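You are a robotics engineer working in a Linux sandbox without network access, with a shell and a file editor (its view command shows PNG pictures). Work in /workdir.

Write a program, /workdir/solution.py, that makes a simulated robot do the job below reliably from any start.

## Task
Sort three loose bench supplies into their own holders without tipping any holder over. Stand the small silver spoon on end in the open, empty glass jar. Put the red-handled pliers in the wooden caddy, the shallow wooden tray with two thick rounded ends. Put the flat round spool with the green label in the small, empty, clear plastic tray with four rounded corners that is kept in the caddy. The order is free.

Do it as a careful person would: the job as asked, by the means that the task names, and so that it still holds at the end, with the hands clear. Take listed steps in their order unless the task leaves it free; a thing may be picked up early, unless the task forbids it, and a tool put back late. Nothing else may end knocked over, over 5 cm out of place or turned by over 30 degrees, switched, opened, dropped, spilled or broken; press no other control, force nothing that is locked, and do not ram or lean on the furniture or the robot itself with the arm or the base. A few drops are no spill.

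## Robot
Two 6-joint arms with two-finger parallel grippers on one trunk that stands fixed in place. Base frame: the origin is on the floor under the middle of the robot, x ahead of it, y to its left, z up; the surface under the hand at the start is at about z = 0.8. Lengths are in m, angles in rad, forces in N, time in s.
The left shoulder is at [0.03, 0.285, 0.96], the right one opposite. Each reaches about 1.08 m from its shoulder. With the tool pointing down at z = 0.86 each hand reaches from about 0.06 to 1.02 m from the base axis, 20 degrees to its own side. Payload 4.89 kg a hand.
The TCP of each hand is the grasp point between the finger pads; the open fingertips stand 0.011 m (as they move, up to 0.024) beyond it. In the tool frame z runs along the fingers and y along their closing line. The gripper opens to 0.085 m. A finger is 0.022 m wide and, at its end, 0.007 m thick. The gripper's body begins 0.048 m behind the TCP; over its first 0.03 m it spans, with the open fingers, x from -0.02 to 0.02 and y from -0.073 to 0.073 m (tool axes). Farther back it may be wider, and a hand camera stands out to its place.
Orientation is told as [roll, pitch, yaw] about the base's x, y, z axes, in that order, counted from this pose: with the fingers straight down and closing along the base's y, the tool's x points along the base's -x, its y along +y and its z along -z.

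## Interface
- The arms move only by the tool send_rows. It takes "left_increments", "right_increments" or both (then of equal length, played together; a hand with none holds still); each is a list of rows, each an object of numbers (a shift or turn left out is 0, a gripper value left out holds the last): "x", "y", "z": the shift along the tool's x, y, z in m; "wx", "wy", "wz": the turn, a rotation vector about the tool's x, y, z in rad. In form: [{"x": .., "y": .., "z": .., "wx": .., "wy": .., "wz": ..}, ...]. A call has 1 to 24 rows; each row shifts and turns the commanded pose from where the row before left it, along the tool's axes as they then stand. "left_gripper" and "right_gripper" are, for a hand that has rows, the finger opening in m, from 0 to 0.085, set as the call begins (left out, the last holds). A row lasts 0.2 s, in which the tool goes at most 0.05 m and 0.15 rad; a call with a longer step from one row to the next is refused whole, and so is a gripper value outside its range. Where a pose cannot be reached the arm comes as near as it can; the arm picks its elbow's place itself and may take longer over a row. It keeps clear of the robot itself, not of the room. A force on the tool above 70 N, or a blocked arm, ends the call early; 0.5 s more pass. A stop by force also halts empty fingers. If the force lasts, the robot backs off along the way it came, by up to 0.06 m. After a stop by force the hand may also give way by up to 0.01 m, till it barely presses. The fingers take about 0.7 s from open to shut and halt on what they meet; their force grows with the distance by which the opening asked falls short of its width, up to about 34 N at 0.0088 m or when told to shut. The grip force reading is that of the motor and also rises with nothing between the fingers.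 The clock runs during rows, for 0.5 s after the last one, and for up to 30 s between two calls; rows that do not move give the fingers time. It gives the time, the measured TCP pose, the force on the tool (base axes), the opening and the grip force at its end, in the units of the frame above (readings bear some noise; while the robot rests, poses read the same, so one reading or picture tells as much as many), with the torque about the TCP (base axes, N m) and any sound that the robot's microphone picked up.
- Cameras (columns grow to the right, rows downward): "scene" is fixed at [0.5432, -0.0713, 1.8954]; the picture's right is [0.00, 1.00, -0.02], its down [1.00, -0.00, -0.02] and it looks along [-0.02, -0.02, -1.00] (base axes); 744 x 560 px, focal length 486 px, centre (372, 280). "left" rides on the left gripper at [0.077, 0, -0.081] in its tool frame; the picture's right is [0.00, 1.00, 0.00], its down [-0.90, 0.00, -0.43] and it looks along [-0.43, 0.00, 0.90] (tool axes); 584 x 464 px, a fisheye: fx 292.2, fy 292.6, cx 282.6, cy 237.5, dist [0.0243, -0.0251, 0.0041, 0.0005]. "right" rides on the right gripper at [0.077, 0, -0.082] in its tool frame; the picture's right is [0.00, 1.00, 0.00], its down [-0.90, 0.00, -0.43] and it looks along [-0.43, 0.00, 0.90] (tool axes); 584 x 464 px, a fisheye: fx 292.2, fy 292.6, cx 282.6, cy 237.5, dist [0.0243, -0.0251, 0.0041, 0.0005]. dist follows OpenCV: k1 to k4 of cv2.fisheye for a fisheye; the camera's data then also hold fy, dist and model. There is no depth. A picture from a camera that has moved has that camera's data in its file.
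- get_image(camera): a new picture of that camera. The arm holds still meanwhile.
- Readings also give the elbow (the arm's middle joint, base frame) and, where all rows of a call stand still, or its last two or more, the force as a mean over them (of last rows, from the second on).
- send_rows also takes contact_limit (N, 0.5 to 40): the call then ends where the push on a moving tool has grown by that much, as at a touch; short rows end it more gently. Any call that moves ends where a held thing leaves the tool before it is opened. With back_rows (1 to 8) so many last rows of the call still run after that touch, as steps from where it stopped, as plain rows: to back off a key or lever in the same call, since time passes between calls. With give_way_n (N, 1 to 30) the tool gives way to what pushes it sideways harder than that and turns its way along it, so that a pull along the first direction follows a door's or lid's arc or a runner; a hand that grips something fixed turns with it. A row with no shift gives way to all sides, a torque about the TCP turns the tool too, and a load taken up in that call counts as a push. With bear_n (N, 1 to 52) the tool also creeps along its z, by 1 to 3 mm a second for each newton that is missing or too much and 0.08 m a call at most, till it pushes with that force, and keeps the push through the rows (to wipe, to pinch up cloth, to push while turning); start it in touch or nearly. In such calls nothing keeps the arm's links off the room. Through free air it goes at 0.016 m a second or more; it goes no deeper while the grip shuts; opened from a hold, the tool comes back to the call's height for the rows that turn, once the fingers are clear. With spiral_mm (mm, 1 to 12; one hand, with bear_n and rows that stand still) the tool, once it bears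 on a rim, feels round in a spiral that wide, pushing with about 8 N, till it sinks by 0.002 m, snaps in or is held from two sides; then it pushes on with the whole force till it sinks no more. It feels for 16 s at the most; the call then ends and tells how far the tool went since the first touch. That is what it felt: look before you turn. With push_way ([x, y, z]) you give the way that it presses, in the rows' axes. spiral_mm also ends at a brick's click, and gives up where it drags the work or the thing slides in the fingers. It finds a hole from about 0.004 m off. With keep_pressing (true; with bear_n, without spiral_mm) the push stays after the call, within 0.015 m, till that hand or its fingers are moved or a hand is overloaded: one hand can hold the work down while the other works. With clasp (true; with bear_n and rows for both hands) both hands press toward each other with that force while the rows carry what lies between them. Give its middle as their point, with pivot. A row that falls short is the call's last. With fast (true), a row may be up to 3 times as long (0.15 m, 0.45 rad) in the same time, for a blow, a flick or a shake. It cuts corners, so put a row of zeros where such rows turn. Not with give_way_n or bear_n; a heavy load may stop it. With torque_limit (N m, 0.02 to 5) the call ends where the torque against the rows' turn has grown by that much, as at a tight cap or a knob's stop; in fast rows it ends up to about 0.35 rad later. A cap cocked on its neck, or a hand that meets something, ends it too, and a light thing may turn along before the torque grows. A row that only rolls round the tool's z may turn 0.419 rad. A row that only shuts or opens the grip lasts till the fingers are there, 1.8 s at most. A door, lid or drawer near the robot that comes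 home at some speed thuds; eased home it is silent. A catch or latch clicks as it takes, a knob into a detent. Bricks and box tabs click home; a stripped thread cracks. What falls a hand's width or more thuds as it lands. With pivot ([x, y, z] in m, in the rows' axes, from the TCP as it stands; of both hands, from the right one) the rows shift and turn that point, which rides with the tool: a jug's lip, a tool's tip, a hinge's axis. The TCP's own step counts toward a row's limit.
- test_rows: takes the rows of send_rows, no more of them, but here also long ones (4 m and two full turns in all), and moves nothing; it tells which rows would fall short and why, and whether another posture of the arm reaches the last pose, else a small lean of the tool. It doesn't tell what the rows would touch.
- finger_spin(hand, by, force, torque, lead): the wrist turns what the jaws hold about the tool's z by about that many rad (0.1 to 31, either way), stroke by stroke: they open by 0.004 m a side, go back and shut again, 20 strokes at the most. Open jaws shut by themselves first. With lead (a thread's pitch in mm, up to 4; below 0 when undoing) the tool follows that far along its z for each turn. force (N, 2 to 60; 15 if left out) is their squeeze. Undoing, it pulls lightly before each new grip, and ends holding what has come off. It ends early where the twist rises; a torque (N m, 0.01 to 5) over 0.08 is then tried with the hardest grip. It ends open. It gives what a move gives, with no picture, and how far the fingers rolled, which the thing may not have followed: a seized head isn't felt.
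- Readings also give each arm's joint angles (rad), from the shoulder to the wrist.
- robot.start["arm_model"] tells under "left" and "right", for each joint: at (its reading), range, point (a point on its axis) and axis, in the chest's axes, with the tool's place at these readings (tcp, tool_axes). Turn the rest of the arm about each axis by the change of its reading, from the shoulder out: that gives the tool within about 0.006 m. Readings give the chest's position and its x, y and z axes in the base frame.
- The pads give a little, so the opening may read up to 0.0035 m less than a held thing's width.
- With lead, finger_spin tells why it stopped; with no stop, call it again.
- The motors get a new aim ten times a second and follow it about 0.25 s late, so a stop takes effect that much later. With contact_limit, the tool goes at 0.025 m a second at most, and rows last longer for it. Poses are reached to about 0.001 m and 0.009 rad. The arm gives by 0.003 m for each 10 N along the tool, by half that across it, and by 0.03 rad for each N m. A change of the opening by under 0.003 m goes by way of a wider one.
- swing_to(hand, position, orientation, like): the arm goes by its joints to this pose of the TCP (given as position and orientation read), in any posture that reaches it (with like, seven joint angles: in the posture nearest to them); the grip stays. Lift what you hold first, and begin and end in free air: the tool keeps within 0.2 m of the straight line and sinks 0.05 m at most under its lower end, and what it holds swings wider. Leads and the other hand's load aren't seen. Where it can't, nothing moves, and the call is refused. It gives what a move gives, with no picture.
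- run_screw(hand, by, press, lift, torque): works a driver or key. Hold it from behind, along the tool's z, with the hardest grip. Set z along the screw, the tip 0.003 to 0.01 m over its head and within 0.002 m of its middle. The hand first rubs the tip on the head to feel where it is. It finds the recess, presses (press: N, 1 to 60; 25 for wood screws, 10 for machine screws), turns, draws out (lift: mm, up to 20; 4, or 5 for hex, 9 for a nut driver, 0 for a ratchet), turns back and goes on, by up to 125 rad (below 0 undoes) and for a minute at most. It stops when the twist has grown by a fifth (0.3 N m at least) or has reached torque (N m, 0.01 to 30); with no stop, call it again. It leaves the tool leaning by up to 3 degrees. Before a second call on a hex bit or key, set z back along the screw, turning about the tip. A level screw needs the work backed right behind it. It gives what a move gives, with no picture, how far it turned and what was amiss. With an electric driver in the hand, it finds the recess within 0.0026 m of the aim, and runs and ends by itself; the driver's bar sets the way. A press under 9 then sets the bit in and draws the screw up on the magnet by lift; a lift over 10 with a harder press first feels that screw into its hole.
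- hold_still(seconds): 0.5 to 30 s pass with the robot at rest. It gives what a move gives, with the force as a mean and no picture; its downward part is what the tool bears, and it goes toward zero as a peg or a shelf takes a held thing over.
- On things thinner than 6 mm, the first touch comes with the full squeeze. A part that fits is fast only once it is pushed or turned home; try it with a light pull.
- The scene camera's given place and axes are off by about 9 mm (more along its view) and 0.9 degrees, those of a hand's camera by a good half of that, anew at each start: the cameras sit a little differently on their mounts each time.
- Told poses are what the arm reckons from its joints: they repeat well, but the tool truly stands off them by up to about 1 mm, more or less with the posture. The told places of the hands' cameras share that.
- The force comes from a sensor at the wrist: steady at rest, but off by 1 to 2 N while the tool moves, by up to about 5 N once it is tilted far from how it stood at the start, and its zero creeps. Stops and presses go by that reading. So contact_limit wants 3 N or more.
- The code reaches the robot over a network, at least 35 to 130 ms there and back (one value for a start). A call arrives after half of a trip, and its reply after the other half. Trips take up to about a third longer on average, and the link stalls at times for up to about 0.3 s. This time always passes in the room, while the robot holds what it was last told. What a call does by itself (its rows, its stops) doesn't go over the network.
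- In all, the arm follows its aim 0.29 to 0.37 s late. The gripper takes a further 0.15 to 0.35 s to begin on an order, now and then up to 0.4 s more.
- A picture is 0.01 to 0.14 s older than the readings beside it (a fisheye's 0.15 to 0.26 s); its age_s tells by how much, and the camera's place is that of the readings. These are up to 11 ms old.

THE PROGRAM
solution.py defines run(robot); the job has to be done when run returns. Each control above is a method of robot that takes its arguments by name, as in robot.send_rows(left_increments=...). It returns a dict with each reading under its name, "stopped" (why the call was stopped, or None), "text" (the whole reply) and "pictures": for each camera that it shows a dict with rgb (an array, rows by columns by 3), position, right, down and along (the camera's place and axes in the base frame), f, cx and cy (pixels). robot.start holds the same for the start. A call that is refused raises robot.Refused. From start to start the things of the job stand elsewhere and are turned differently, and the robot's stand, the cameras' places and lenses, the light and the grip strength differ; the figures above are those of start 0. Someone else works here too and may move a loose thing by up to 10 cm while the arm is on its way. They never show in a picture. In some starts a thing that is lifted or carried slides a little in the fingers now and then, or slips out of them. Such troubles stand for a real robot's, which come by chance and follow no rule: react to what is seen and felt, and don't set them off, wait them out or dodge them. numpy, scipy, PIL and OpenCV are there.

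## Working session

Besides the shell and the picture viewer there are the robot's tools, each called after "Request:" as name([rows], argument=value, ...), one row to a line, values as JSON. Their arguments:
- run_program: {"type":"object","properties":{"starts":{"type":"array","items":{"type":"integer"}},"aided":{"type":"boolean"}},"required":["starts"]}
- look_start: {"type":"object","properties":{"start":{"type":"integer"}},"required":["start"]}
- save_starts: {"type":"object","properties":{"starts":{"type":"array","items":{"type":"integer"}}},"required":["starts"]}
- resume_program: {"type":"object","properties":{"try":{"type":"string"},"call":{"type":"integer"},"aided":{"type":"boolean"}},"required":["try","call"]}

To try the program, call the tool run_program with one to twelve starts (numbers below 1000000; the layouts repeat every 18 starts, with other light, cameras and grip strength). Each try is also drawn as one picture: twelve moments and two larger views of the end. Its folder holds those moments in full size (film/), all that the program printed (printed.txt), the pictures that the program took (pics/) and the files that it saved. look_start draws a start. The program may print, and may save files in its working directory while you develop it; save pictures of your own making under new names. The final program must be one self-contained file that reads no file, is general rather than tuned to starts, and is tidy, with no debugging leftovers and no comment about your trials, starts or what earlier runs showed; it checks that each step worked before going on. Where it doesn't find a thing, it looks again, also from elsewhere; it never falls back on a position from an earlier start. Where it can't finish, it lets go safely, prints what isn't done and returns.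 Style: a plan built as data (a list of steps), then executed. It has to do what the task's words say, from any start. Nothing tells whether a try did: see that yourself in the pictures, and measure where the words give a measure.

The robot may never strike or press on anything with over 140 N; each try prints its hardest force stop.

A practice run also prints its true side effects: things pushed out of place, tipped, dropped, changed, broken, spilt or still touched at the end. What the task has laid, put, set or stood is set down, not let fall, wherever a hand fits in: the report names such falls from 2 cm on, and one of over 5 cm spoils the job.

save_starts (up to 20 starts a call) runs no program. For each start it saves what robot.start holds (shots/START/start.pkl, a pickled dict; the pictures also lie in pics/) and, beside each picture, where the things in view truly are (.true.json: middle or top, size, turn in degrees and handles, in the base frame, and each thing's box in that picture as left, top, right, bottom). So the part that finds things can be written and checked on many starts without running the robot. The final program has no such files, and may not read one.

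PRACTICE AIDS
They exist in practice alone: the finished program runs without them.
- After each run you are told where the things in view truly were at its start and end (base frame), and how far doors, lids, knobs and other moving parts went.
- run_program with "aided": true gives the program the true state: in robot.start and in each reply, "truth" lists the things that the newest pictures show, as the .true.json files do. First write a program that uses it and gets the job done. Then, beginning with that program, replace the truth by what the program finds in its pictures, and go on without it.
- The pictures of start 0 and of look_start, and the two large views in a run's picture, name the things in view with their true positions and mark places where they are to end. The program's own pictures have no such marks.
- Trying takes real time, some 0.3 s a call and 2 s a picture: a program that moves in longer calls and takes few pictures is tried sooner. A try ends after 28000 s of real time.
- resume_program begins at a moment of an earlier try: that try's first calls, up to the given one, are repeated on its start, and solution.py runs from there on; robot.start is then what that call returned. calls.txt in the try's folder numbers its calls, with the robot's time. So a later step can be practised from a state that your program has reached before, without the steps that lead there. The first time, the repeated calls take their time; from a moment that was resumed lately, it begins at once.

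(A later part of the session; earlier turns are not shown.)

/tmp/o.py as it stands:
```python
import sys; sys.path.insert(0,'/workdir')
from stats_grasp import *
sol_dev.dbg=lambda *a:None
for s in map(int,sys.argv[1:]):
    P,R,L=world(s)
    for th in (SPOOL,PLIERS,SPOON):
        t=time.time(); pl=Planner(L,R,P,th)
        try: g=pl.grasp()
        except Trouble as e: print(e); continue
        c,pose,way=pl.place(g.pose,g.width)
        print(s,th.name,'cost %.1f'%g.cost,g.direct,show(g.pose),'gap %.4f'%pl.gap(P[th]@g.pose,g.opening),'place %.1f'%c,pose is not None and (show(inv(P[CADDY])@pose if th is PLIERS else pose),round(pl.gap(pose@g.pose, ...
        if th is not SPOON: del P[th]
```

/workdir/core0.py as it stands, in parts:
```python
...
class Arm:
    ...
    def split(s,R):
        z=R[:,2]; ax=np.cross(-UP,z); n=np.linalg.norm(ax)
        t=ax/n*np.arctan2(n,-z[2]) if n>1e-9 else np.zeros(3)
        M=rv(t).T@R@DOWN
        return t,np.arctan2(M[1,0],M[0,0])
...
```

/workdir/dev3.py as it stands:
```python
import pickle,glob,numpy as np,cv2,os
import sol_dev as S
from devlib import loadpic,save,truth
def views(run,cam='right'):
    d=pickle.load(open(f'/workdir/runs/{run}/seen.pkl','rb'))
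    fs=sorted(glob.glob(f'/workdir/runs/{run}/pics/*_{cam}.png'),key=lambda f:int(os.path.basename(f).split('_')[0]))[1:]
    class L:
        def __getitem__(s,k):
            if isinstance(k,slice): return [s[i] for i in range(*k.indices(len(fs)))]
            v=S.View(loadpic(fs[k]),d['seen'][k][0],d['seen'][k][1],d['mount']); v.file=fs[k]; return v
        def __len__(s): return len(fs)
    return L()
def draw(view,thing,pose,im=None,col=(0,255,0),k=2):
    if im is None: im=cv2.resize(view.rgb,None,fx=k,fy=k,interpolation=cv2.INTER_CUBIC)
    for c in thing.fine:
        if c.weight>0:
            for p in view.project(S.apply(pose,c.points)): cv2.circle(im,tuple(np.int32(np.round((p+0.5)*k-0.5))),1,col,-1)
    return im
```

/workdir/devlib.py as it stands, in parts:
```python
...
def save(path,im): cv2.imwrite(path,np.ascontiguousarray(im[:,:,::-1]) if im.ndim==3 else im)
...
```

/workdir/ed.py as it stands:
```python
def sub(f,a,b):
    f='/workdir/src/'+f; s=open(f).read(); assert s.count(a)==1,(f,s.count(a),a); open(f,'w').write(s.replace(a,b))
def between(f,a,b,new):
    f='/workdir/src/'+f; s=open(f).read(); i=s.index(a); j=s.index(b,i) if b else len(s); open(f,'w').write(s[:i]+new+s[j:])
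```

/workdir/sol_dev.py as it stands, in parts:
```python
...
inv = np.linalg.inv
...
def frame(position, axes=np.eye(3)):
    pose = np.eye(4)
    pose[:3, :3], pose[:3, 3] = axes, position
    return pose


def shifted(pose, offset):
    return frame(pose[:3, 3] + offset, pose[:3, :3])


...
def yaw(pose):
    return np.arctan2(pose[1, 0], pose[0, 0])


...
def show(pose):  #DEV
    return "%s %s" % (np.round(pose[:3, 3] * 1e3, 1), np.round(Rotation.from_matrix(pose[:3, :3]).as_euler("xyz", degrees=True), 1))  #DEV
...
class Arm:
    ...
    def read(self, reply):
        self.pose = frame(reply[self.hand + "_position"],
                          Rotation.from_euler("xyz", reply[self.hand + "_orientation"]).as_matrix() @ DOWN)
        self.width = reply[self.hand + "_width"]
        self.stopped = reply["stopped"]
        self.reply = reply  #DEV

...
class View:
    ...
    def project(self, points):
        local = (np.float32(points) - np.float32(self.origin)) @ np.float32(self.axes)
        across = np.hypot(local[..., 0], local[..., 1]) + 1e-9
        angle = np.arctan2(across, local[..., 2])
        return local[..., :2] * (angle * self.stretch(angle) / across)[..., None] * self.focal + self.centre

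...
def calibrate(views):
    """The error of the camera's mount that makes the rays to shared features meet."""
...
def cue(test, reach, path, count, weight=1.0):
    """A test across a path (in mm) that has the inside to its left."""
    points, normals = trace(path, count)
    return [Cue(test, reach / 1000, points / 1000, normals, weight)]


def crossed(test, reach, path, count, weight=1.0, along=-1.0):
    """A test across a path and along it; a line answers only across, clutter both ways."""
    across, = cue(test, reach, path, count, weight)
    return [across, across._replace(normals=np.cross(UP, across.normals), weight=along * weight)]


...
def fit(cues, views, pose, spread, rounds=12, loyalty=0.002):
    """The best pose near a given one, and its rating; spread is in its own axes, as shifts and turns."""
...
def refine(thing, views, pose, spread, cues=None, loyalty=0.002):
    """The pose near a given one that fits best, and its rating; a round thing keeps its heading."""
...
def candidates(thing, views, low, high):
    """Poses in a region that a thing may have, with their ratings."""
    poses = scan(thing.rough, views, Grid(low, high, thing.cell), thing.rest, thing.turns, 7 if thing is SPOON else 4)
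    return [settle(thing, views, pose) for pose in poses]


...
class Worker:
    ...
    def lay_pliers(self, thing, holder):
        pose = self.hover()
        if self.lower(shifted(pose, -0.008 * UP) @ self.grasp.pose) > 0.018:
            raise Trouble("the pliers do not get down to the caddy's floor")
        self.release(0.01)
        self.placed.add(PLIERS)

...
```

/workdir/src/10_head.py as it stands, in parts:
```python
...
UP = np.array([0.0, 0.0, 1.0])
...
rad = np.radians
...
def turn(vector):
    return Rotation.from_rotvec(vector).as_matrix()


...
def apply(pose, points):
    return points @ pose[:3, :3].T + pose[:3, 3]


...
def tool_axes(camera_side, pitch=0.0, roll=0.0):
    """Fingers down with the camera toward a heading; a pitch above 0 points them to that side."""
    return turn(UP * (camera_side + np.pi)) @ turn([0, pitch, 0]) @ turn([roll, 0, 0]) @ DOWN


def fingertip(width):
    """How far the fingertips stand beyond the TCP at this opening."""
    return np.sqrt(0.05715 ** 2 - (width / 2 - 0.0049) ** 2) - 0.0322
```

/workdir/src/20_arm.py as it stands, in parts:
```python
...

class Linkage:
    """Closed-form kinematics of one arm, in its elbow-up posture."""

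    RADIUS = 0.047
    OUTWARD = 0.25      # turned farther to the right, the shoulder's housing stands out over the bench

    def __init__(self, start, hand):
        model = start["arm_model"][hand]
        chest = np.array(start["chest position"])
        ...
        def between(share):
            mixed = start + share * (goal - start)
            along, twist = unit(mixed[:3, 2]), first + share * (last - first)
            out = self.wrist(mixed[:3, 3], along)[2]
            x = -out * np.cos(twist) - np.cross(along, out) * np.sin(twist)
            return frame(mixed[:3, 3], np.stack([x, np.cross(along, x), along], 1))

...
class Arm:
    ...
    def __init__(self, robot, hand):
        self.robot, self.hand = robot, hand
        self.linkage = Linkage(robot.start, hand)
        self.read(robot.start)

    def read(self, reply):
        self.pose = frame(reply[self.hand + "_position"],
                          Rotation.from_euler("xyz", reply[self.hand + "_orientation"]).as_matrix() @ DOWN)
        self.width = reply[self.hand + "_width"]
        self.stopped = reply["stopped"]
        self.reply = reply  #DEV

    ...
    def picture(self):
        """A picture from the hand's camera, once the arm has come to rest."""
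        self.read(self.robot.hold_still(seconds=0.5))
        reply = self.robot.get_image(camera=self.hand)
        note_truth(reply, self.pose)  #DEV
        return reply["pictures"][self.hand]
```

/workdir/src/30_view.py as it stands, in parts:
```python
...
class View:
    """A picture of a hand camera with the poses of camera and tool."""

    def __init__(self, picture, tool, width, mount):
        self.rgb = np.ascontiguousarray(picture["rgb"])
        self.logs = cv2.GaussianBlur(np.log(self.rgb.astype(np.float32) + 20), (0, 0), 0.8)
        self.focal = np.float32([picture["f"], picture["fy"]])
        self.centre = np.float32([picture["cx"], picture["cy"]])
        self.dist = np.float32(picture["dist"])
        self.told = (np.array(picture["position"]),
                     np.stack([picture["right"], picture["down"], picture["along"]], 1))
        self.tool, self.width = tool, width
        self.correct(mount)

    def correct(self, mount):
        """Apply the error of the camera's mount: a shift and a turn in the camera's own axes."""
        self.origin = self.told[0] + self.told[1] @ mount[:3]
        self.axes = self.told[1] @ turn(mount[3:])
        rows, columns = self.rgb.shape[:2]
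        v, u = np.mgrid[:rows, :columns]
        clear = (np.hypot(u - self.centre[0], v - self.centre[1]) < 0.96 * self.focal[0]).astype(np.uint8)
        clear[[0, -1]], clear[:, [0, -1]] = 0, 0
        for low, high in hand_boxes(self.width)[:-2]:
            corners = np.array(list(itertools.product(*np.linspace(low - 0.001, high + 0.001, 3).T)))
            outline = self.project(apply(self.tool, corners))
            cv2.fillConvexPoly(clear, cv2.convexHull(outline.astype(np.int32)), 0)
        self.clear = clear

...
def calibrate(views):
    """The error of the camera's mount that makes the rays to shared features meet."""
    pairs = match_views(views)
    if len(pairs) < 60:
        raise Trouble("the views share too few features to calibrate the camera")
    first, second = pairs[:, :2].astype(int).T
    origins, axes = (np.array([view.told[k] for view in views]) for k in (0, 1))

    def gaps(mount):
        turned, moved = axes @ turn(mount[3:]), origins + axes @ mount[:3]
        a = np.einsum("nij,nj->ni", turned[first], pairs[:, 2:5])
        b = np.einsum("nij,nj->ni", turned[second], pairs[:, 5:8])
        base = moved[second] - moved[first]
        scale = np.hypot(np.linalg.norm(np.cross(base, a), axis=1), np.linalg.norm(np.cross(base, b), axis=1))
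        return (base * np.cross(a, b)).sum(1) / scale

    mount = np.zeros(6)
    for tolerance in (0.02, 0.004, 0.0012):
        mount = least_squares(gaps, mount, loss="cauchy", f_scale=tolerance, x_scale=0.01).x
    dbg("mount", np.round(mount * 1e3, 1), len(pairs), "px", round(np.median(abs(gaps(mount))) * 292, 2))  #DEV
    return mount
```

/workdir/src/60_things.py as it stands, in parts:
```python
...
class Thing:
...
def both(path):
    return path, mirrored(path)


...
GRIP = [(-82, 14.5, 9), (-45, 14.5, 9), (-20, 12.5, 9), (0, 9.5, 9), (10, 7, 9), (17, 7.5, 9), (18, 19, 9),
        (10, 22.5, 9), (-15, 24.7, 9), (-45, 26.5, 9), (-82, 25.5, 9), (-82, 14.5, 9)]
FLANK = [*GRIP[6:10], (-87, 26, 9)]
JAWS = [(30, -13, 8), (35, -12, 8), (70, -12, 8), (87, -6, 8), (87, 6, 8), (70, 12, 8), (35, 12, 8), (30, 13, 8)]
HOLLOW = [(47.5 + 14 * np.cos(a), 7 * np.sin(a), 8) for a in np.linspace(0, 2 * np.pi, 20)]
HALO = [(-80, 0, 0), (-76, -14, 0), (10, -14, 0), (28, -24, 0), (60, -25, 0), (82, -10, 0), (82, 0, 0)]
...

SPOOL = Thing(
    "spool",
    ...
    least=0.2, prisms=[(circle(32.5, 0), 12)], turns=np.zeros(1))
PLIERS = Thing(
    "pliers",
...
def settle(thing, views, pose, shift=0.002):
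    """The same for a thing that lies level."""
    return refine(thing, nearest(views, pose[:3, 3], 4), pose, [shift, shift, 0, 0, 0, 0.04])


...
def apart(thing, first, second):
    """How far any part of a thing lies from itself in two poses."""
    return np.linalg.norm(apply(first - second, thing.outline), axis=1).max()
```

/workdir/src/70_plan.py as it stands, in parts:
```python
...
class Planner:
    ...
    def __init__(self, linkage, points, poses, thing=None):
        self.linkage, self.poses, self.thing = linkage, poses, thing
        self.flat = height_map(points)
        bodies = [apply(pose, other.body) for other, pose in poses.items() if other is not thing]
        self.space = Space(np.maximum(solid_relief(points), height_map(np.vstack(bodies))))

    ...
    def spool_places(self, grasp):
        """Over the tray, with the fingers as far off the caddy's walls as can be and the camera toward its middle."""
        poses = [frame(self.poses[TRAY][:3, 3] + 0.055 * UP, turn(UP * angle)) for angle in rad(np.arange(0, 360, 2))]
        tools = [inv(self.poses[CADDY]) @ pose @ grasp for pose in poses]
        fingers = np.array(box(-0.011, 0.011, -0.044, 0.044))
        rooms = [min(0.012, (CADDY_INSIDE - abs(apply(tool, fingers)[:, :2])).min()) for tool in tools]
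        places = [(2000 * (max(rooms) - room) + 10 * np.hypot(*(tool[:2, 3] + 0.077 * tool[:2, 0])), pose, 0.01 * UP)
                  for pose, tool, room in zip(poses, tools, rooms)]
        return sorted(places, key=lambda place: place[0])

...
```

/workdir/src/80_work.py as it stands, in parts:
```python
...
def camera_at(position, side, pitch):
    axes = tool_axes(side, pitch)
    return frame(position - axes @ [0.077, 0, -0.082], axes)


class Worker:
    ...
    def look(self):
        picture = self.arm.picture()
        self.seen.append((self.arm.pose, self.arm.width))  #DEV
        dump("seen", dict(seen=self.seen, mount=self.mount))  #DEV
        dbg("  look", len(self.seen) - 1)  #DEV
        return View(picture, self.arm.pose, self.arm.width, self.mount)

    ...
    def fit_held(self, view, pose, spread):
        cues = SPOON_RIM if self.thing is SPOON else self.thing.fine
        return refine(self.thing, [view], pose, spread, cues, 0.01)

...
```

View /tmp/a.png

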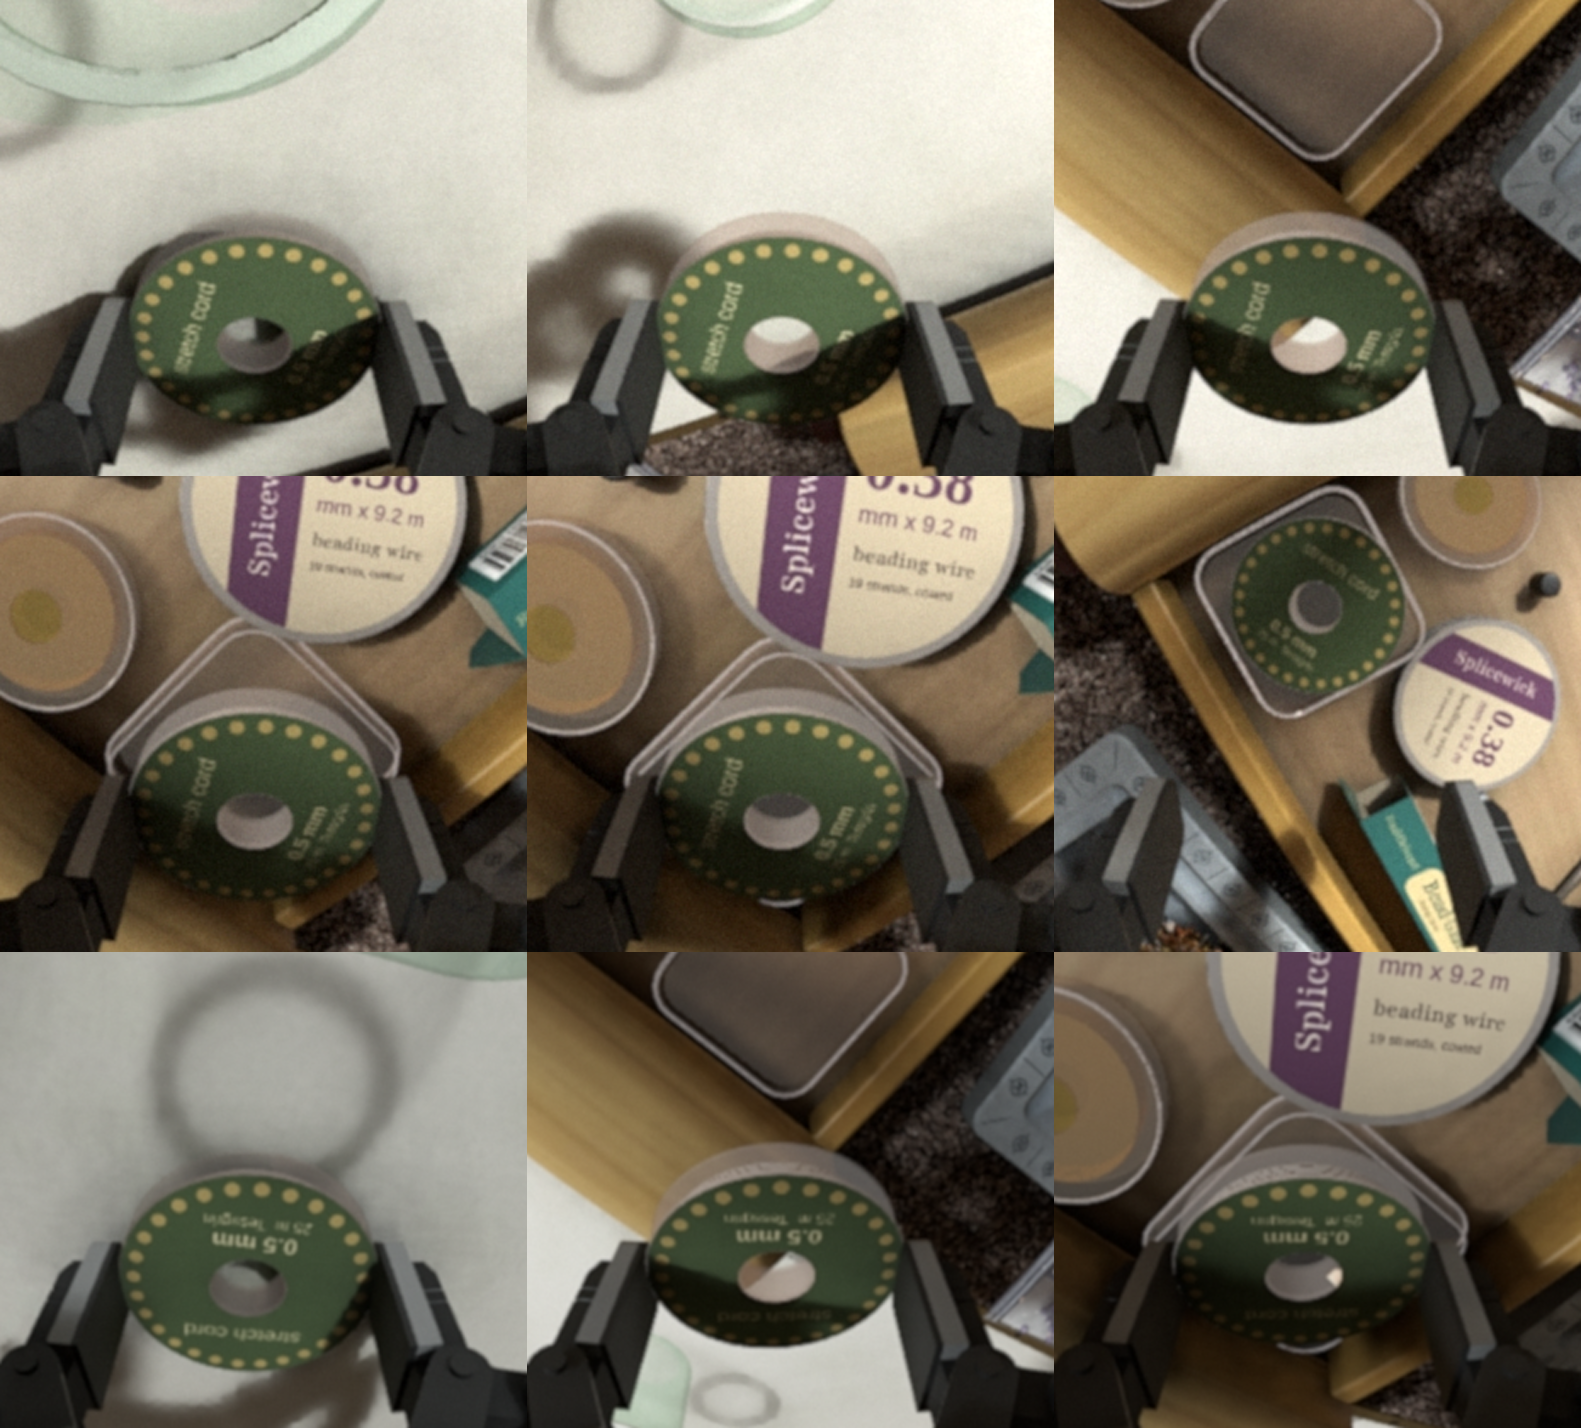

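```bash
cd /workdir; cat > /tmp/v.py <<'E'
import sys; sys.path.insert(0,'/workdir')
from dev3 import *
for run in ('008_start22','008_start20','008_start21','008_start19'):
    V=views(run); out=[]
    for k in range(0,40):
        v=V[k]; rel=S.inv(v.tool)@S.frame(*v.told)
        if k==0: r0=rel
        d=S.inv(r0)@rel
        out.append((k,round(np.linalg.norm(d[:3,3])*1e3,1),round(np.degrees(S.Rotation.from_matrix(d[:3,:3]).magnitude()),1)))
    print(run,' '.join('%d:%.1f/%.1f'%o for o in out))
E
python /tmp/v.py; grep -n -B3 -A2 "look 24" runs/008_start22/log.txt | cut -c1-200; sed -n 1,12p runs/008_start22/calls.txt; cat runs/008_start22/pics/$(ls runs/008_start22/pics | grep json | sed -n 30p)
```

```text
008_start22 0:0.0/0.0 1:0.3/0.1 2:1.5/0.1 3:1.6/0.1 4:1.6/0.1 5:1.5/0.1 6:1.5/0.1 7:1.2/0.0 8:1.7/0.1 9:1.5/0.1 10:1.5/0.1 11:1.6/0.1 12:2.1/0.2 13:2.1/0.1 14:1.3/0.1 15:1.6/0.1 16:0.6/0.1 17:0.1/0.1 18:0.4/0.1 19:0.4/0.1 20:0.2/0.0 21:0.5/0.1 22:0.5/0.1 23:0.6/0.1 24:2.0/0.1 25:2.1/0.1 26:2.1/0.2 27:0.7/0.1 28:0.3/0.1 29:0.6/0.1 30:0.7/0.1 31:1.0/0.1 32:1.1/0.1 33:1.4/0.2 34:1.1/0.1 35:0.5/0.1 36:0.1/0.1 37:0.4/0.0 38:0.2/0.0 39:1.0/0.0
008_start20 0:0.0/0.0 1:0.5/0.1 2:1.7/0.2 3:1.5/0.1 4:1.7/0.2 5:1.5/0.1 6:1.8/0.1 7:1.8/0.1 8:2.0/0.1 9:1.4/0.1 10:1.6/0.2 11:1.7/0.1 12:2.2/0.1 13:2.1/0.1 14:1.7/0.1 15:1.4/0.1 16:0.7/0.1 17:0.9/0.2 18:0.7/0.1 19:0.7/0.1 20:1.4/0.1 21:1.3/0.2 22:1.3/0.2 23:1.5/0.1 24:2.3/0.1 25:2.2/0.1 26:2.2/0.1 27:2.0/0.1 28:2.1/0.1 29:2.0/0.1 30:2.1/0.1 31:2.4/0.1 32:2.1/0.1 33:1.1/0.1 34:0.5/0.1 35:1.7/0.1 36:1.7/0.1 37:1.5/0.0 38:1.6/0.1 39:0.4/0.0
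008_start21 0:0.0/0.0 1:0.7/0.1 2:1.8/0.1 3:1.5/0.1 4:1.4/0.0 5:1.4/0.1 6:1.5/0.1 7:1.6/0.1 8:1.3/0.1 9:1.2/0.1 10:1.4/0.1 11:1.3/0.1 12:2.2/0.1 13:2.1/0.1 14:1.3/0.1 15:1.5/0.1 16:0.7/0.1 17:0.6/0.1 18:0.7/0.1 19:0.4/0.0 20:1.6/0.1 21:1.4/0.1 22:0.8/0.1 23:0.9/0.1 24:1.2/0.1 25:1.3/0.0 26:1.2/0.1 27:1.3/0.0 28:2.1/0.1 29:2.0/0.1 30:2.2/0.1 31:0.8/0.1 32:0.8/0.1 33:2.0/0.2 34:1.7/0.1 35:1.4/0.2 36:1.6/0.1 37:0.7/0.1 38:0.4/0.0 39:1.6/0.1
008_start19 0:0.0/0.0 1:0.5/0.1 2:1.8/0.2 3:1.6/0.2 4:1.7/0.2 5:1.6/0.2 6:1.8/0.1 7:1.8/0.2 8:1.9/0.2 9:2.0/0.1 10:1.6/0.1 11:1.6/0.1 12:2.4/0.3 13:2.1/0.3 14:1.9/0.2 15:1.9/0.2 16:1.2/0.1 17:0.9/0.1 18:1.1/0.1 19:0.9/0.1 20:1.6/0.2 21:1.4/0.1 22:1.4/0.1 23:1.6/0.1 24:2.1/0.3 25:2.5/0.2 26:2.2/0.3 27:1.5/0.1 28:1.3/0.1 29:1.5/0.1 30:1.8/0.2 31:1.4/0.2 32:1.5/0.2 33:1.7/0.1 34:1.7/0.2 35:1.2/0.2 36:0.2/0.1 37:0.6/0.1 38:1.9/0.2 39:2.0/0.2
74- place 0.6 [421.2  89.9 860. ] [   0.    0. -116.]
75-  move r 19  [0.4573 0.0364 0.9105] err [-0.2  0.4  0.5] [-0.002 -0.004  0.003] w 0.0632 F [0.0, -0.5, 0.4] t 133.7  
76-   TRUE spool (0.457, 0.035, 0.892) 107.0 0 (0.886, 0.898) in tool [-1. -1. 18.]
77:  look 24
78- held spool 0.32 0.48 change [ 2.6  0.1 -2.1] [ 0.6 -0.7  0. ]
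79- find tray 1 [(0.58, '[422.4  88.9 805. ] [ 0.   0.  83.5]')] [0.58, 0.54, 0.2, 0.18, 0.14] moved 2.0
1 2.8 s send_rows
2 6.3 s send_rows
3 7.4 s hold_still
4 7.5 s get_image
5 9.3 s send_rows
6 10.4 s hold_still
7 10.5 s get_image
8 13.7 s send_rows
9 14.7 s hold_still
10 14.8 s get_image
11 16.2 s send_rows
12 17.3 s hold_still
{"position": [0.3731, 0.1506, 0.9247], "right": [0.7869, 0.6171, 0.0018], "down": [0.5598, -0.715, 0.4187], "along": [0.2597, -0.3285, -0.9081], "f": 292.2, "cx": 282.6, "cy": 237.5, "fy": 292.6, "dist": [0.0243, -0.0251, 0.0041, 0.0005], "model": "fisheye", "age_s": 0.19}
```

```bash
cd /workdir; cat > /tmp/v.py <<'E'
import sys; sys.path.insert(0,'/workdir')
from dev3 import *
np.set_printoptions(suppress=True,precision=2,linewidth=200)
S.dbg=lambda *a: print(*a)
for run in ('008_start22','008_start20','008_start21','008_start19'):
    V=views(run); vs=[V[k] for k in range(min(len(V),50))]
    T=np.array([v.tool for v in vs]); C=np.array([S.frame(*v.told) for v in vs])
    # fit camera = tool*c + b
    A=np.concatenate([T[:,:3,:3],np.tile(np.eye(3),(len(T),1,1))],2).reshape(-1,6); y=(C[:,:3,3]-T[:,:3,3]).ravel()
    x=np.linalg.lstsq(A,y,rcond=None)[0]; r=(y-A@x).reshape(-1,3)
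    print(run,'c',x[:3]*1e3,'b',x[3:]*1e3,'res',r.std(0)*1e3)
    if run=='008_start22':
        for k in range(0,30): print(k,T[k,:3,3],round(np.degrees(S.yaw(T[k]))),(S.inv(T[k])@C[k])[:3,3]*1e3, r[k]*1e3)
    S.calibrate(vs[:16])
    rel=S.inv(T[0])@C[0]
    for v in vs[:16]:
        c=v.tool@rel; v.told=(c[:3,3],c[:3,:3])
    S.calibrate(vs[:16])
E
python /tmp/v.py
```

```text
008_start22 c [ 76.9   -0.02 -81.59] b [-1.08  0.02  0.13] res [0.16 0.17 0.15]
0 [ 0.55 -0.2   1.04] -90 [ 76.96   0.98 -81.54] [ 0.09 -0.08 -0.17]
1 [ 0.37 -0.22  1.04] -100 [ 76.81   0.92 -81.84] [0.18 0.27 0.11]
2 [ 0.27 -0.14  1.06] 180 [ 78.08  -0.   -81.68] [0.02 0.   0.4 ]
3 [ 0.33 -0.2   1.07] -180 [ 78.22   0.   -81.62] [-0.15 -0.01  0.35]
4 [ 0.41 -0.14  1.07] -180 [ 78.29   0.   -81.51] [-0.27 -0.01  0.16]
5 [ 0.48 -0.2   1.08] 180 [ 77.94  -0.09 -81.39] [ 0.02 -0.09 -0.14]
6 [ 0.55 -0.14  1.08] -180 [ 78.09  -0.03 -81.62] [-0.1  -0.04  0.01]
7 [ 0.63 -0.2   1.09] -180 [ 77.54  -0.08 -81.76] [ 0.45 -0.09  0.04]
8 [ 0.69 -0.14  1.09] -180 [ 78.28  -0.04 -81.62] [-0.3  -0.05 -0.09]
9 [ 0.76 -0.2   1.09] 180 [ 78.26   0.23 -81.54] [-0.27  0.23 -0.29]
10 [ 0.84 -0.13  1.09] 180 [ 77.84  -0.15 -81.97] [ 0.07 -0.15 -0.  ]
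11 [ 0.9  -0.19  1.07] -180 [ 77.76  -0.16 -82.25] [ 0.05 -0.17  0.2 ]
12 [ 0.72 -0.1   1.04] 90 [ 76.8   -1.12 -81.52] [-0.02 -0.11 -0.2 ]
13 [ 0.48 -0.1   1.06] 90 [ 76.83  -1.16 -81.58] [-0.06 -0.09 -0.12]
14 [0.55 0.14 1.02] 170 [ 77.72  -0.08 -81.67] [0.31 0.05 0.16]
15 [0.44 0.13 1.05] -180 [ 77.97  -0.2  -81.76] [ 0.01 -0.21 -0.04]
16 [0.42 0.13 0.95] -123 [ 77.55   0.92 -81.72] [-0.03  0.    0.16]
17 [0.36 0.19 0.95] -116 [ 77.1    1.01 -81.54] [ 0.07  0.25 -0.11]
18 [0.43 0.25 0.95] -119 [ 77.32   0.83 -81.35] [ 0.12 -0.02 -0.25]
19 [0.37 0.31 0.95] -113 [ 77.33   0.91 -81.67] [ 0.07 -0.01  0.06]
20 [ 0.45 -0.09  0.89] -120 [ 77.14   1.03 -81.58] [ 0.05  0.29 -0.13]
21 [ 0.45 -0.09  0.82] -120 [ 77.34   0.9  -81.83] [0.07 0.05 0.12]
22 [ 0.45 -0.09  0.82] -120 [ 77.34   0.98 -81.93] [0.   0.09 0.22]
23 [ 0.45 -0.09  0.89] -120 [ 77.53   1.1  -81.73] [-0.2  -0.01  0.02]
24 [0.46 0.04 0.91] 124 [ 77.71  -0.82 -81.71] [-0.04  0.19 -0.01]
25 [0.42 0.09 0.86] 128 [ 77.67  -0.98 -81.53] [-0.15  0.   -0.18]
26 [0.42 0.09 0.84] 128 [ 77.36  -1.09 -81.73] [-0.04 -0.33  0.02]
27 [0.45 0.13 0.9 ] -126 [ 77.63   0.75 -81.7 ] [ 0.07 -0.13  0.16]
28 [0.4  0.18 0.9 ] -120 [ 77.04   1.13 -81.77] [0.04 0.47 0.09]
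29 [0.45 0.13 0.94] -125 [ 77.55   1.1  -81.5 ] [-0.21  0.09 -0.04]
mount [ 1.2 -5.9 -3.3  3.2  2.3 -6.8] 2246 px 0.31
mount [ 0.2 -5.8 -2.6  2.8  2.6 -6.6] 2246 px 0.32
008_start20 c [ 76.9   -0.01 -81.29] b [-0.91 -0.47  0.41] res [0.16 0.15 0.15]
mount [ 4.  -3.5 -0.8 -2.2 -2.8  3.7] 2089 px 0.29
mount [ 3.1 -2.8 -0.6 -0.4 -2.8  4.8] 2089 px 0.31
008_start21 c [ 76.9   -0.   -81.41] b [1.02 0.08 0.28] res [0.16 0.16 0.17]
mount [ 4.9 -3.6 -0.9 -0.2  8.  -0.6] 2703 px 0.24
mount [ 5.3 -4.  -0.6  0.3 10.4  0.6] 2703 px 0.28
008_start19 c [ 76.86  -0.01 -81.46] b [-1.23 -0.04  0.29] res [0.15 0.14 0.15]
mount [-0.2  2.  -2.1  4.3  2.2  1.2] 2092 px 0.27
mount [-0.7  1.6 -2.2  1.5  1.6  0.9] 2092 px 0.33
```

```bash
cd /workdir; cat > /tmp/v.py <<'E'
import sys,json; sys.path.insert(0,'/workdir')
from dev3 import *
np.set_printoptions(suppress=True,precision=2,linewidth=200)
R=S.Rotation
for run in sorted(os.listdir('runs'))[8:]:
    try: d=pickle.load(open(f'runs/{run}/seen.pkl','rb'))
    except: continue
    fs=sorted(glob.glob(f'runs/{run}/pics/*_right.json'),key=lambda f:int(os.path.basename(f).split('_')[0]))[1:]
    n=min(len(fs),len(d['seen']),60)
    T=np.array([s[0] for s in d['seen'][:n]]); C=[]
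    for f in fs[:n]:
        p=json.load(open(f)); C.append(S.frame(p['position'],np.stack([p['right'],p['down'],p['along']],1)))
    rel=S.inv(T)@np.array(C)
    R0=np.array([[0,-1,0],[1,0,0],[0,0,1.]])
    A=np.concatenate([np.tile(np.eye(3),(n,1,1)),T[:,:3,:3].transpose(0,2,1)],2).reshape(-1,6)
    x=np.linalg.lstsq(A,rel[:,:3,3].ravel(),rcond=None)[0]
    y=np.degrees(R.from_matrix(rel[:,:3,:3]@R0.T).as_rotvec()).ravel()
    w=np.linalg.lstsq(A,y,rcond=None)[0]
    print(run,x*1e3,w,round((y-A@w).std(),3))
E
python /tmp/v.py
```

```text
006_start13 [ 76.91  -0.03 -81.52   0.62   0.67   0.14] [ -0.01 -25.49  -0.02   0.06  -0.02   0.08] 0.033
007_start13 [ 76.9    0.01 -81.53   0.58   0.68   0.13] [ -0.02 -25.48   0.01   0.06  -0.03   0.11] 0.033
007_start18 [ 76.88  -0.06 -81.61  -0.78  -0.73   0.1 ] [ -0.01 -25.48  -0.03   0.1   -0.01   0.03] 0.037
007_start28 [ 76.9   -0.01 -81.6   -0.87  -0.02   0.08] [ -0.01 -25.49  -0.03  -0.01  -0.02  -0.01] 0.034
008_start19 [ 76.86  -0.03 -81.44  -1.23  -0.03   0.3 ] [  0.   -25.5    0.    -0.08  -0.05  -0.02] 0.036
008_start20 [ 76.89  -0.01 -81.45  -0.93  -0.5    0.26] [  0.   -25.48   0.04   0.01   0.03   0.04] 0.035
008_start21 [ 76.9    0.01 -81.44   1.02   0.07   0.26] [ -0.   -25.49  -0.04  -0.    -0.03  -0.05] 0.034
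008_start22 [ 76.89  -0.01 -81.58  -1.08   0.03   0.13] [ -0.   -25.49  -0.02  -0.05   0.01  -0.  ] 0.035
008_start23 [ 76.81  -0.01 -81.41   1.17  -0.11   0.12] [  0.01 -25.49  -0.01   0.11  -0.03  -0.06] 0.035
008_start24 [ 76.9   -0.07 -81.62   0.41  -0.73   0.1 ] [  0.01 -25.49   0.02   0.05   0.01  -0.05] 0.034
```

```bash
cd /workdir; cat > /tmp/e1.py <<'E'
import sys; sys.path.insert(0,'/workdir')
from ed import *
# the camera's told place fixes the tool's pose
sub('10_head.py','''def fingertip(width):''','''def camera_pose(picture):
    axes = np.stack([picture["right"], picture["down"], picture["along"]], 1)
    return frame(picture["position"], Rotation.from_matrix(axes).as_matrix())


def fingertip(width):''')
sub('20_arm.py','''class Linkage:''','''CAMERA = frame([0.0769, 0, -0.0815], turn([0, rad(-25.5), 0]) @ turn(UP * np.pi / 2))     # in the tool frame


class Linkage:''')
sub('20_arm.py','''        self.linkage = Linkage(robot.start, hand)
''','''        self.linkage = Linkage(robot.start, hand)
        self.offset = np.zeros(3)       # what the readings lack to agree with the camera's place
''')
sub('20_arm.py','''        self.pose = frame(reply[self.hand + "_position"],''','''        self.pose = frame(reply[self.hand + "_position"] + self.offset,''')
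sub('20_arm.py','''        return reply["pictures"][self.hand]''','''        picture = reply["pictures"][self.hand]
        pose = camera_pose(picture) @ inv(CAMERA)
        self.offset += (pose - self.pose)[:3, 3]
        self.pose = pose
        return picture''')
sub('30_view.py','def __init__(self, picture, tool, width, mount):','def __init__(self, picture, width, mount):')
sub('30_view.py','''        self.told = (np.array(picture["position"]),
                     np.stack([picture["right"], picture["down"], picture["along"]], 1))
        self.tool, self.width = tool, width
''','''        self.told = camera_pose(picture)
        self.tool, self.width = self.told @ inv(CAMERA), width
''')
sub('30_view.py','''        self.origin = self.told[0] + self.told[1] @ mount[:3]
        self.axes = self.told[1] @ turn(mount[3:])
''','''        self.origin, self.axes = apply(self.told, mount[:3]), self.told[:3, :3] @ turn(mount[3:])
''')
sub('30_view.py','''    origins, axes = (np.array([view.told[k] for view in views]) for k in (0, 1))
''','''    told = np.array([view.told for view in views])
    origins, axes = told[:, :3, 3], told[:, :3, :3]
''')
sub('80_work.py','View(picture, self.arm.pose, self.arm.width, self.mount)','View(picture, self.arm.width, self.mount)')
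sub('80_work.py','''    axes = tool_axes(side, pitch)
    return frame(position - axes @ [0.077, 0, -0.082], axes)''','''    axes = tool_axes(side, pitch)
    return frame(position - axes @ CAMERA[:3, 3], axes)''')
sub('70_plan.py','tool[:2, 3] + 0.077 * tool[:2, 0])','(tool @ CAMERA)[:2, 3])')
sub('70_plan.py','np.hypot(*((tool @ CAMERA)[:2, 3]))','np.hypot(*(tool @ CAMERA)[:2, 3])')
# pliers with a hinge
between('60_things.py','PLIERS = Thing(','SPOON_RIM','''PLIERS = pliers(0)
GAPING = [pliers(gape) for gape in rad(np.arange(7, 36, 4))]
''')
sub('60_things.py','''SPOOL = Thing(''','''
def hinged(path, gape):
    """A path on the pliers when their handles stand so far apart."""
    return [HINGE + turn(UP * gape / 2 * np.sign(y * x)) @ [x, y, z] for x, y, z in np.array(path) - HINGE]


def pliers(gape):
    grips, jaws = both(hinged(GRIP, gape)), hinged(JAWS, gape)
    flanks = both(hinged(FLANK, gape))
    return Thing(
        "pliers",
        rough=[c for side in grips for c in cue(redder, 4, side, 24)] + crossed(edge, 3, jaws, 14),
        fine=[c for side in grips for c in cue(redder, 2, side, 40)] + crossed(edge, 2, jaws, 30),
        least=0.33, prisms=[(flanks[0] + flanks[1] + jaws, 17)], turns=rad(np.arange(0, 360, 5)))


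SPOOL = Thing(''')
sub('60_things.py','HOLLOW = ','HINGE = np.array([47, 0, 0])\nHOLLOW = ')
E
python /tmp/e1.py && ./build.sh && sed -i 's/v=S.View(loadpic(fs\[k\]),d\[.seen.\]\[k\]\[0\],/v=S.View(loadpic(fs[k]),/' dev3.py && grep -n "View(" *.py /tmp/o.py | grep -v "^sol\|^core0"; cat > /tmp/v.py <<'E'
import sys,time; sys.path.insert(0,'/workdir')
from dev3 import *
for run,p in (('008_start19',S.frame([0.9415,-0.149,0.8],S.turn(S.UP*S.rad(28)))),('008_start24',S.frame([1.025,-0.093,0.8],S.turn(S.UP*S.rad(123))))):
    vs=views(run)[31:34]
    for h in (44,48,52,56):
        S.HINGE=np.array([h,0,0]); out=[]
        for g in (22,24,26,28,30):
            f=S.pliers(S.rad(g)); q,r=S.settle(f,vs,p,0.004); out.append('%d:%.2f'%(g,r))
        print(run,h,out,S.show(q))
E
python /tmp/v.py
```

```text
dev2.py:6:    V=[S.View(v['pic'],S.frame(v['p'],v['R']),v['w'],np.zeros(6)) for v in d['views']]
dev3.py:10:            v=S.View(loadpic(fs[k]),d['seen'][k][1],d['mount']); v.file=fs[k]; return v
008_start19 44 ['22:0.34', '24:0.40', '26:0.45', '28:0.45', '30:0.40'] [ 940.  -149.9  800. ] [ 0.   0.  27.6]
008_start19 48 ['22:0.35', '24:0.43', '26:0.46', '28:0.44', '30:0.35'] [ 937.7 -151.1  800. ] [ 0.   0.  27.6]
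008_start19 52 ['22:0.37', '24:0.44', '26:0.45', '28:0.40', '30:0.32'] [ 937.9 -150.6  800. ] [ 0.   0.  29.8]
008_start19 56 ['22:0.40', '24:0.44', '26:0.43', '28:0.36', '30:0.32'] [ 932.6 -153.5  800. ] [ 0.   0.  29.2]
008_start24 44 ['22:0.30', '24:0.33', '26:0.36', '28:0.38', '30:0.35'] [1027.7  -95.   800. ] [  0.    0.  121.3]
008_start24 48 ['22:0.32', '24:0.36', '26:0.38', '28:0.37', '30:0.31'] [1029.2  -96.1  800. ] [  0.    0.  119.9]
008_start24 52 ['22:0.34', '24:0.37', '26:0.39', '28:0.35', '30:0.31'] [1031.  -102.9  800. ] [  0.    0.  123.7]
008_start24 56 ['22:0.35', '24:0.39', '26:0.37', '28:0.32', '30:0.29'] [1032.2 -104.8  800. ] [  0.    0.  124.2]
```

```bash
cd /workdir; cat > /tmp/v.py <<'E'
import sys,time; sys.path.insert(0,'/workdir')
from dev3 import *
ims=[]
S.HINGE=np.array([48,0,0]); f=S.pliers(S.rad(26.5))
for run,p in (('008_start19',S.frame([0.9415,-0.149,0.8],S.turn(S.UP*S.rad(28)))),('008_start24',S.frame([1.025,-0.093,0.8],S.turn(S.UP*S.rad(123))))):
    vs=views(run)[31:33]
    t=time.time(); c=S.candidates(f,vs,p[:2,3]-0.22,p[:2,3]+0.22); print(time.time()-t,[(S.show(q),round(r,2)) for q,r in c[:2]])
    q=c[0][0]
    row=[]
    for v in vs:
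        im=draw(v,f,q,k=3); c0=(v.project(q[:3,3])*3).astype(int)
        im=np.pad(im,((400,400),(400,400),(0,0)))
        row.append(im[c0[1]+100:c0[1]+700,c0[0]+50:c0[0]+750])
    ims.append(np.hstack(row))
save('/tmp/a.png',np.vstack(ims))
E
python /tmp/v.py
```

```text
0.7074062824249268 [('[ 941.5 -148.5  800. ] [ 0.   0.  27.7]', np.float64(0.47)), ('[ 863.7 -165.2  800. ] [  0.    0.  176.1]', np.float64(0.24))]
0.7050182819366455 [('[1027.8  -93.8  800. ] [  0.    0.  120.3]', np.float64(0.39)), ('[1051.3 -177.2  800. ] [  0.    0.  -88.4]', np.float64(0.18))]
```

View /tmp/a.png

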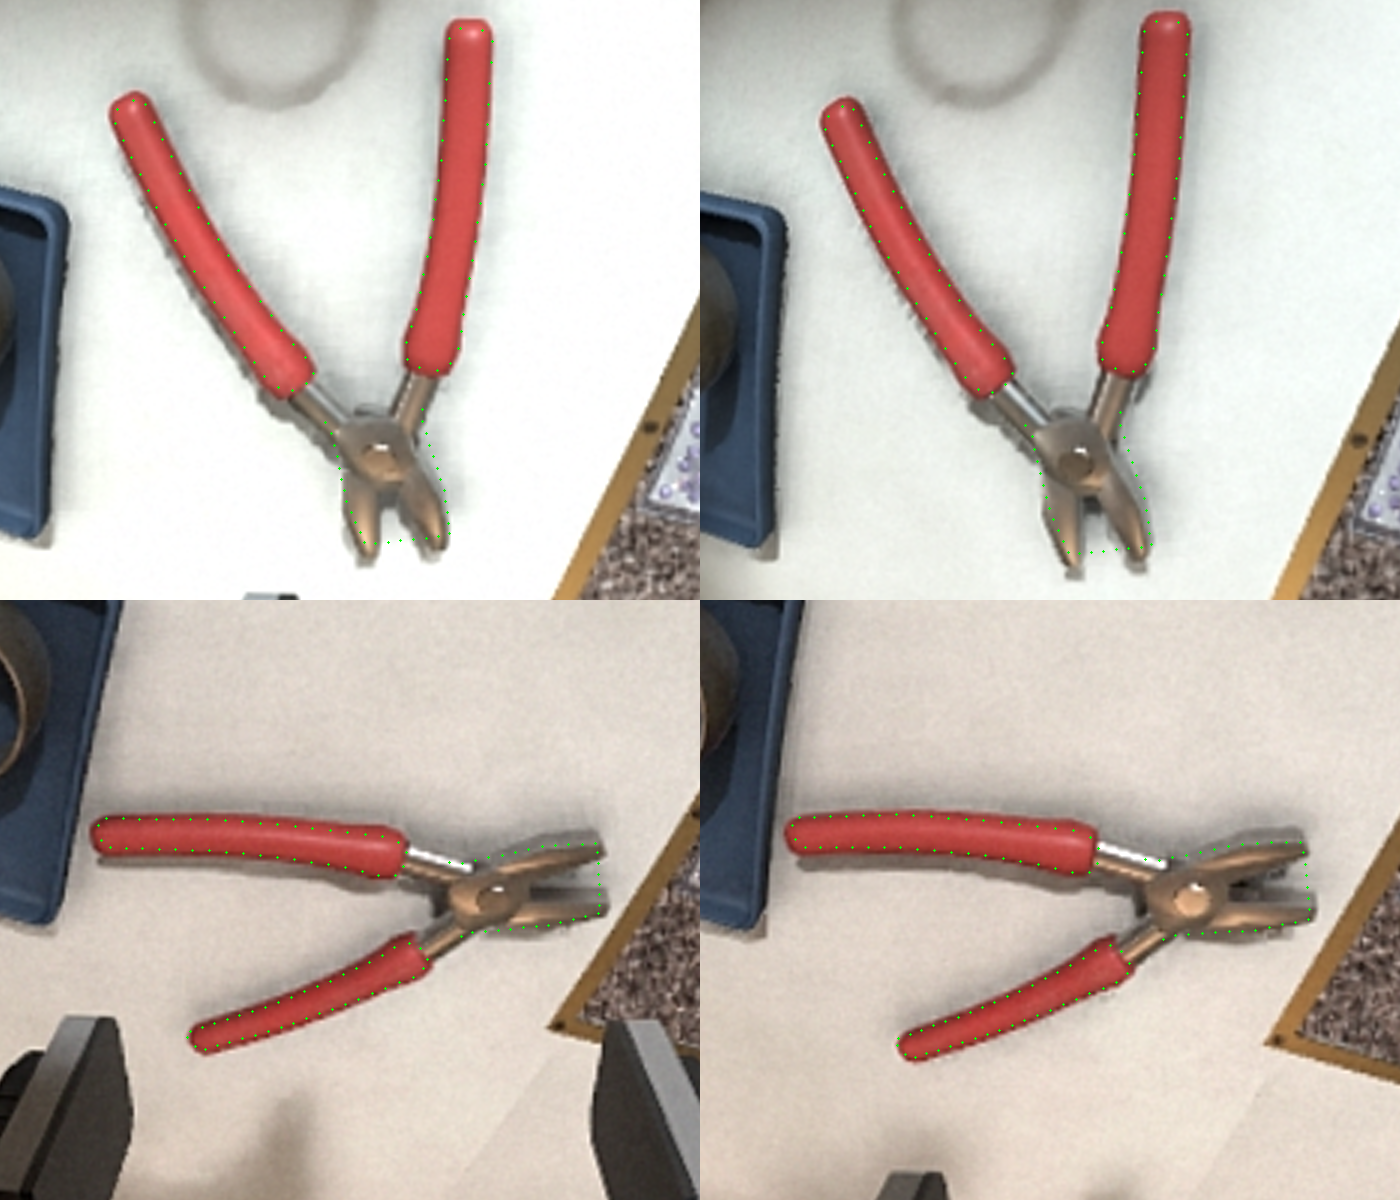

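```bash
cd /workdir; cat > /tmp/v.py <<'E'
import sys,time,re; sys.path.insert(0,'/workdir')
from dev3 import *
vs=views('008_start21')[37:39]
p=S.frame([0.4909,0.1575,0.8],S.turn(S.UP*S.rad(71.1)))
def propped(thing,vs,p):
    q=S.shifted(p,0.012*S.UP)
    q=S.fit(thing.rough,vs,q,[0.006,0.006,0.012,0.25,0.12,0.06],8)[0]
    return S.refine(thing,vs,q,[0.002,0.002,0.003,0.08,0.04,0.03])
t=time.time(); q,r=propped(S.PLIERS,vs,p); print(S.show(q),r,time.time()-t)
ims=[draw(v,S.PLIERS,q,k=2)[100:700,250:950] for v in vs]
save('/tmp/a.png',np.hstack(ims))
# level things: does the free fit stay level?
for run,ks,th,p in (('008_start21',(22,23),S.SPOOL,S.frame([0.55,-0.115,0.8])),('007_start28',(22,23),S.SPOOL,S.frame([0.474,-0.085,0.8])),('008_start19',(139,140),S.SPOON,S.frame([0.442,-0.2,0.8],S.turn(S.UP*S.rad(-16)))),('008_start22',(29,30),S.SPOOL,S.frame([0.421,0.09,0.8]))):
    vs=[views(run)[k] for k in ks]
    c=max(S.candidates(th,vs,p[:2,3]-0.1,p[:2,3]+0.1),key=lambda o:o[1]); q,r=propped(th,vs,c[0])
    print(run,th.name,S.show(c[0]),round(c[1],2),'->',S.show(q),round(r,2))
for run in ('007_start18','007_start28','008_start20','008_start22','008_start23'):
    L=open(f'runs/{run}/log.txt').read(); k=int(re.search(r'== lay_pliers.*?look (\d+)',L,re.S).group(1))
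    c=pickle.load(open(f'runs/{run}/map.pkl','rb'))['poses']['caddy']; v=views(run)[k]
    q,r=S.settle(S.CADDY,[v],c); q2,r2=S.settle(S.CADDY,[v],S.shifted(c,[0.03,0.03,0]))
    print(run,k,round(v.tool[2,3],3),round(r,2),round(S.apart(S.CADDY,q,c)*1e3,1),'if moved',round(r2,2))
E
python /tmp/v.py
```

```text
[496.5 161.1 820.9] [-20.3  -3.2  71.6] 0.4325624253632427 0.2950417995452881
008_start21 spool [ 550.9 -114.7  800. ] [ 0.  0. -0.] 0.67 -> [ 550.9 -115.4  799.5] [-4.1  0.7 -0.8] 0.66
007_start28 spool [473.7 -84.6 800. ] [ 0.  0. -0.] 0.62 -> [473.7 -85.3 800.3] [-4.3  0.4 -0.8] 0.6
008_start19 spoon [ 439.7 -199.2  800. ] [  0.    0.  -17.3] 0.38 -> [ 443.5 -200.7  793.7] [ -0.9  -1.  -18.1] 0.42
008_start22 spool [420.7  88.9 800. ] [0. 0. 0.] 0.28 -> [420.   90.5 811.5] [ 1.3  5.3 -1.9] 0.57
007_start18 37 0.902 0.33 4.9 if moved 0.03
007_start28 37 0.904 0.32 2.7 if moved 0.05
008_start20 40 0.9 0.3 3.8 if moved 0.06
008_start22 36 0.899 0.25 11.1 if moved 0.06
008_start23 34 0.901 0.25 5.0 if moved 0.09
```

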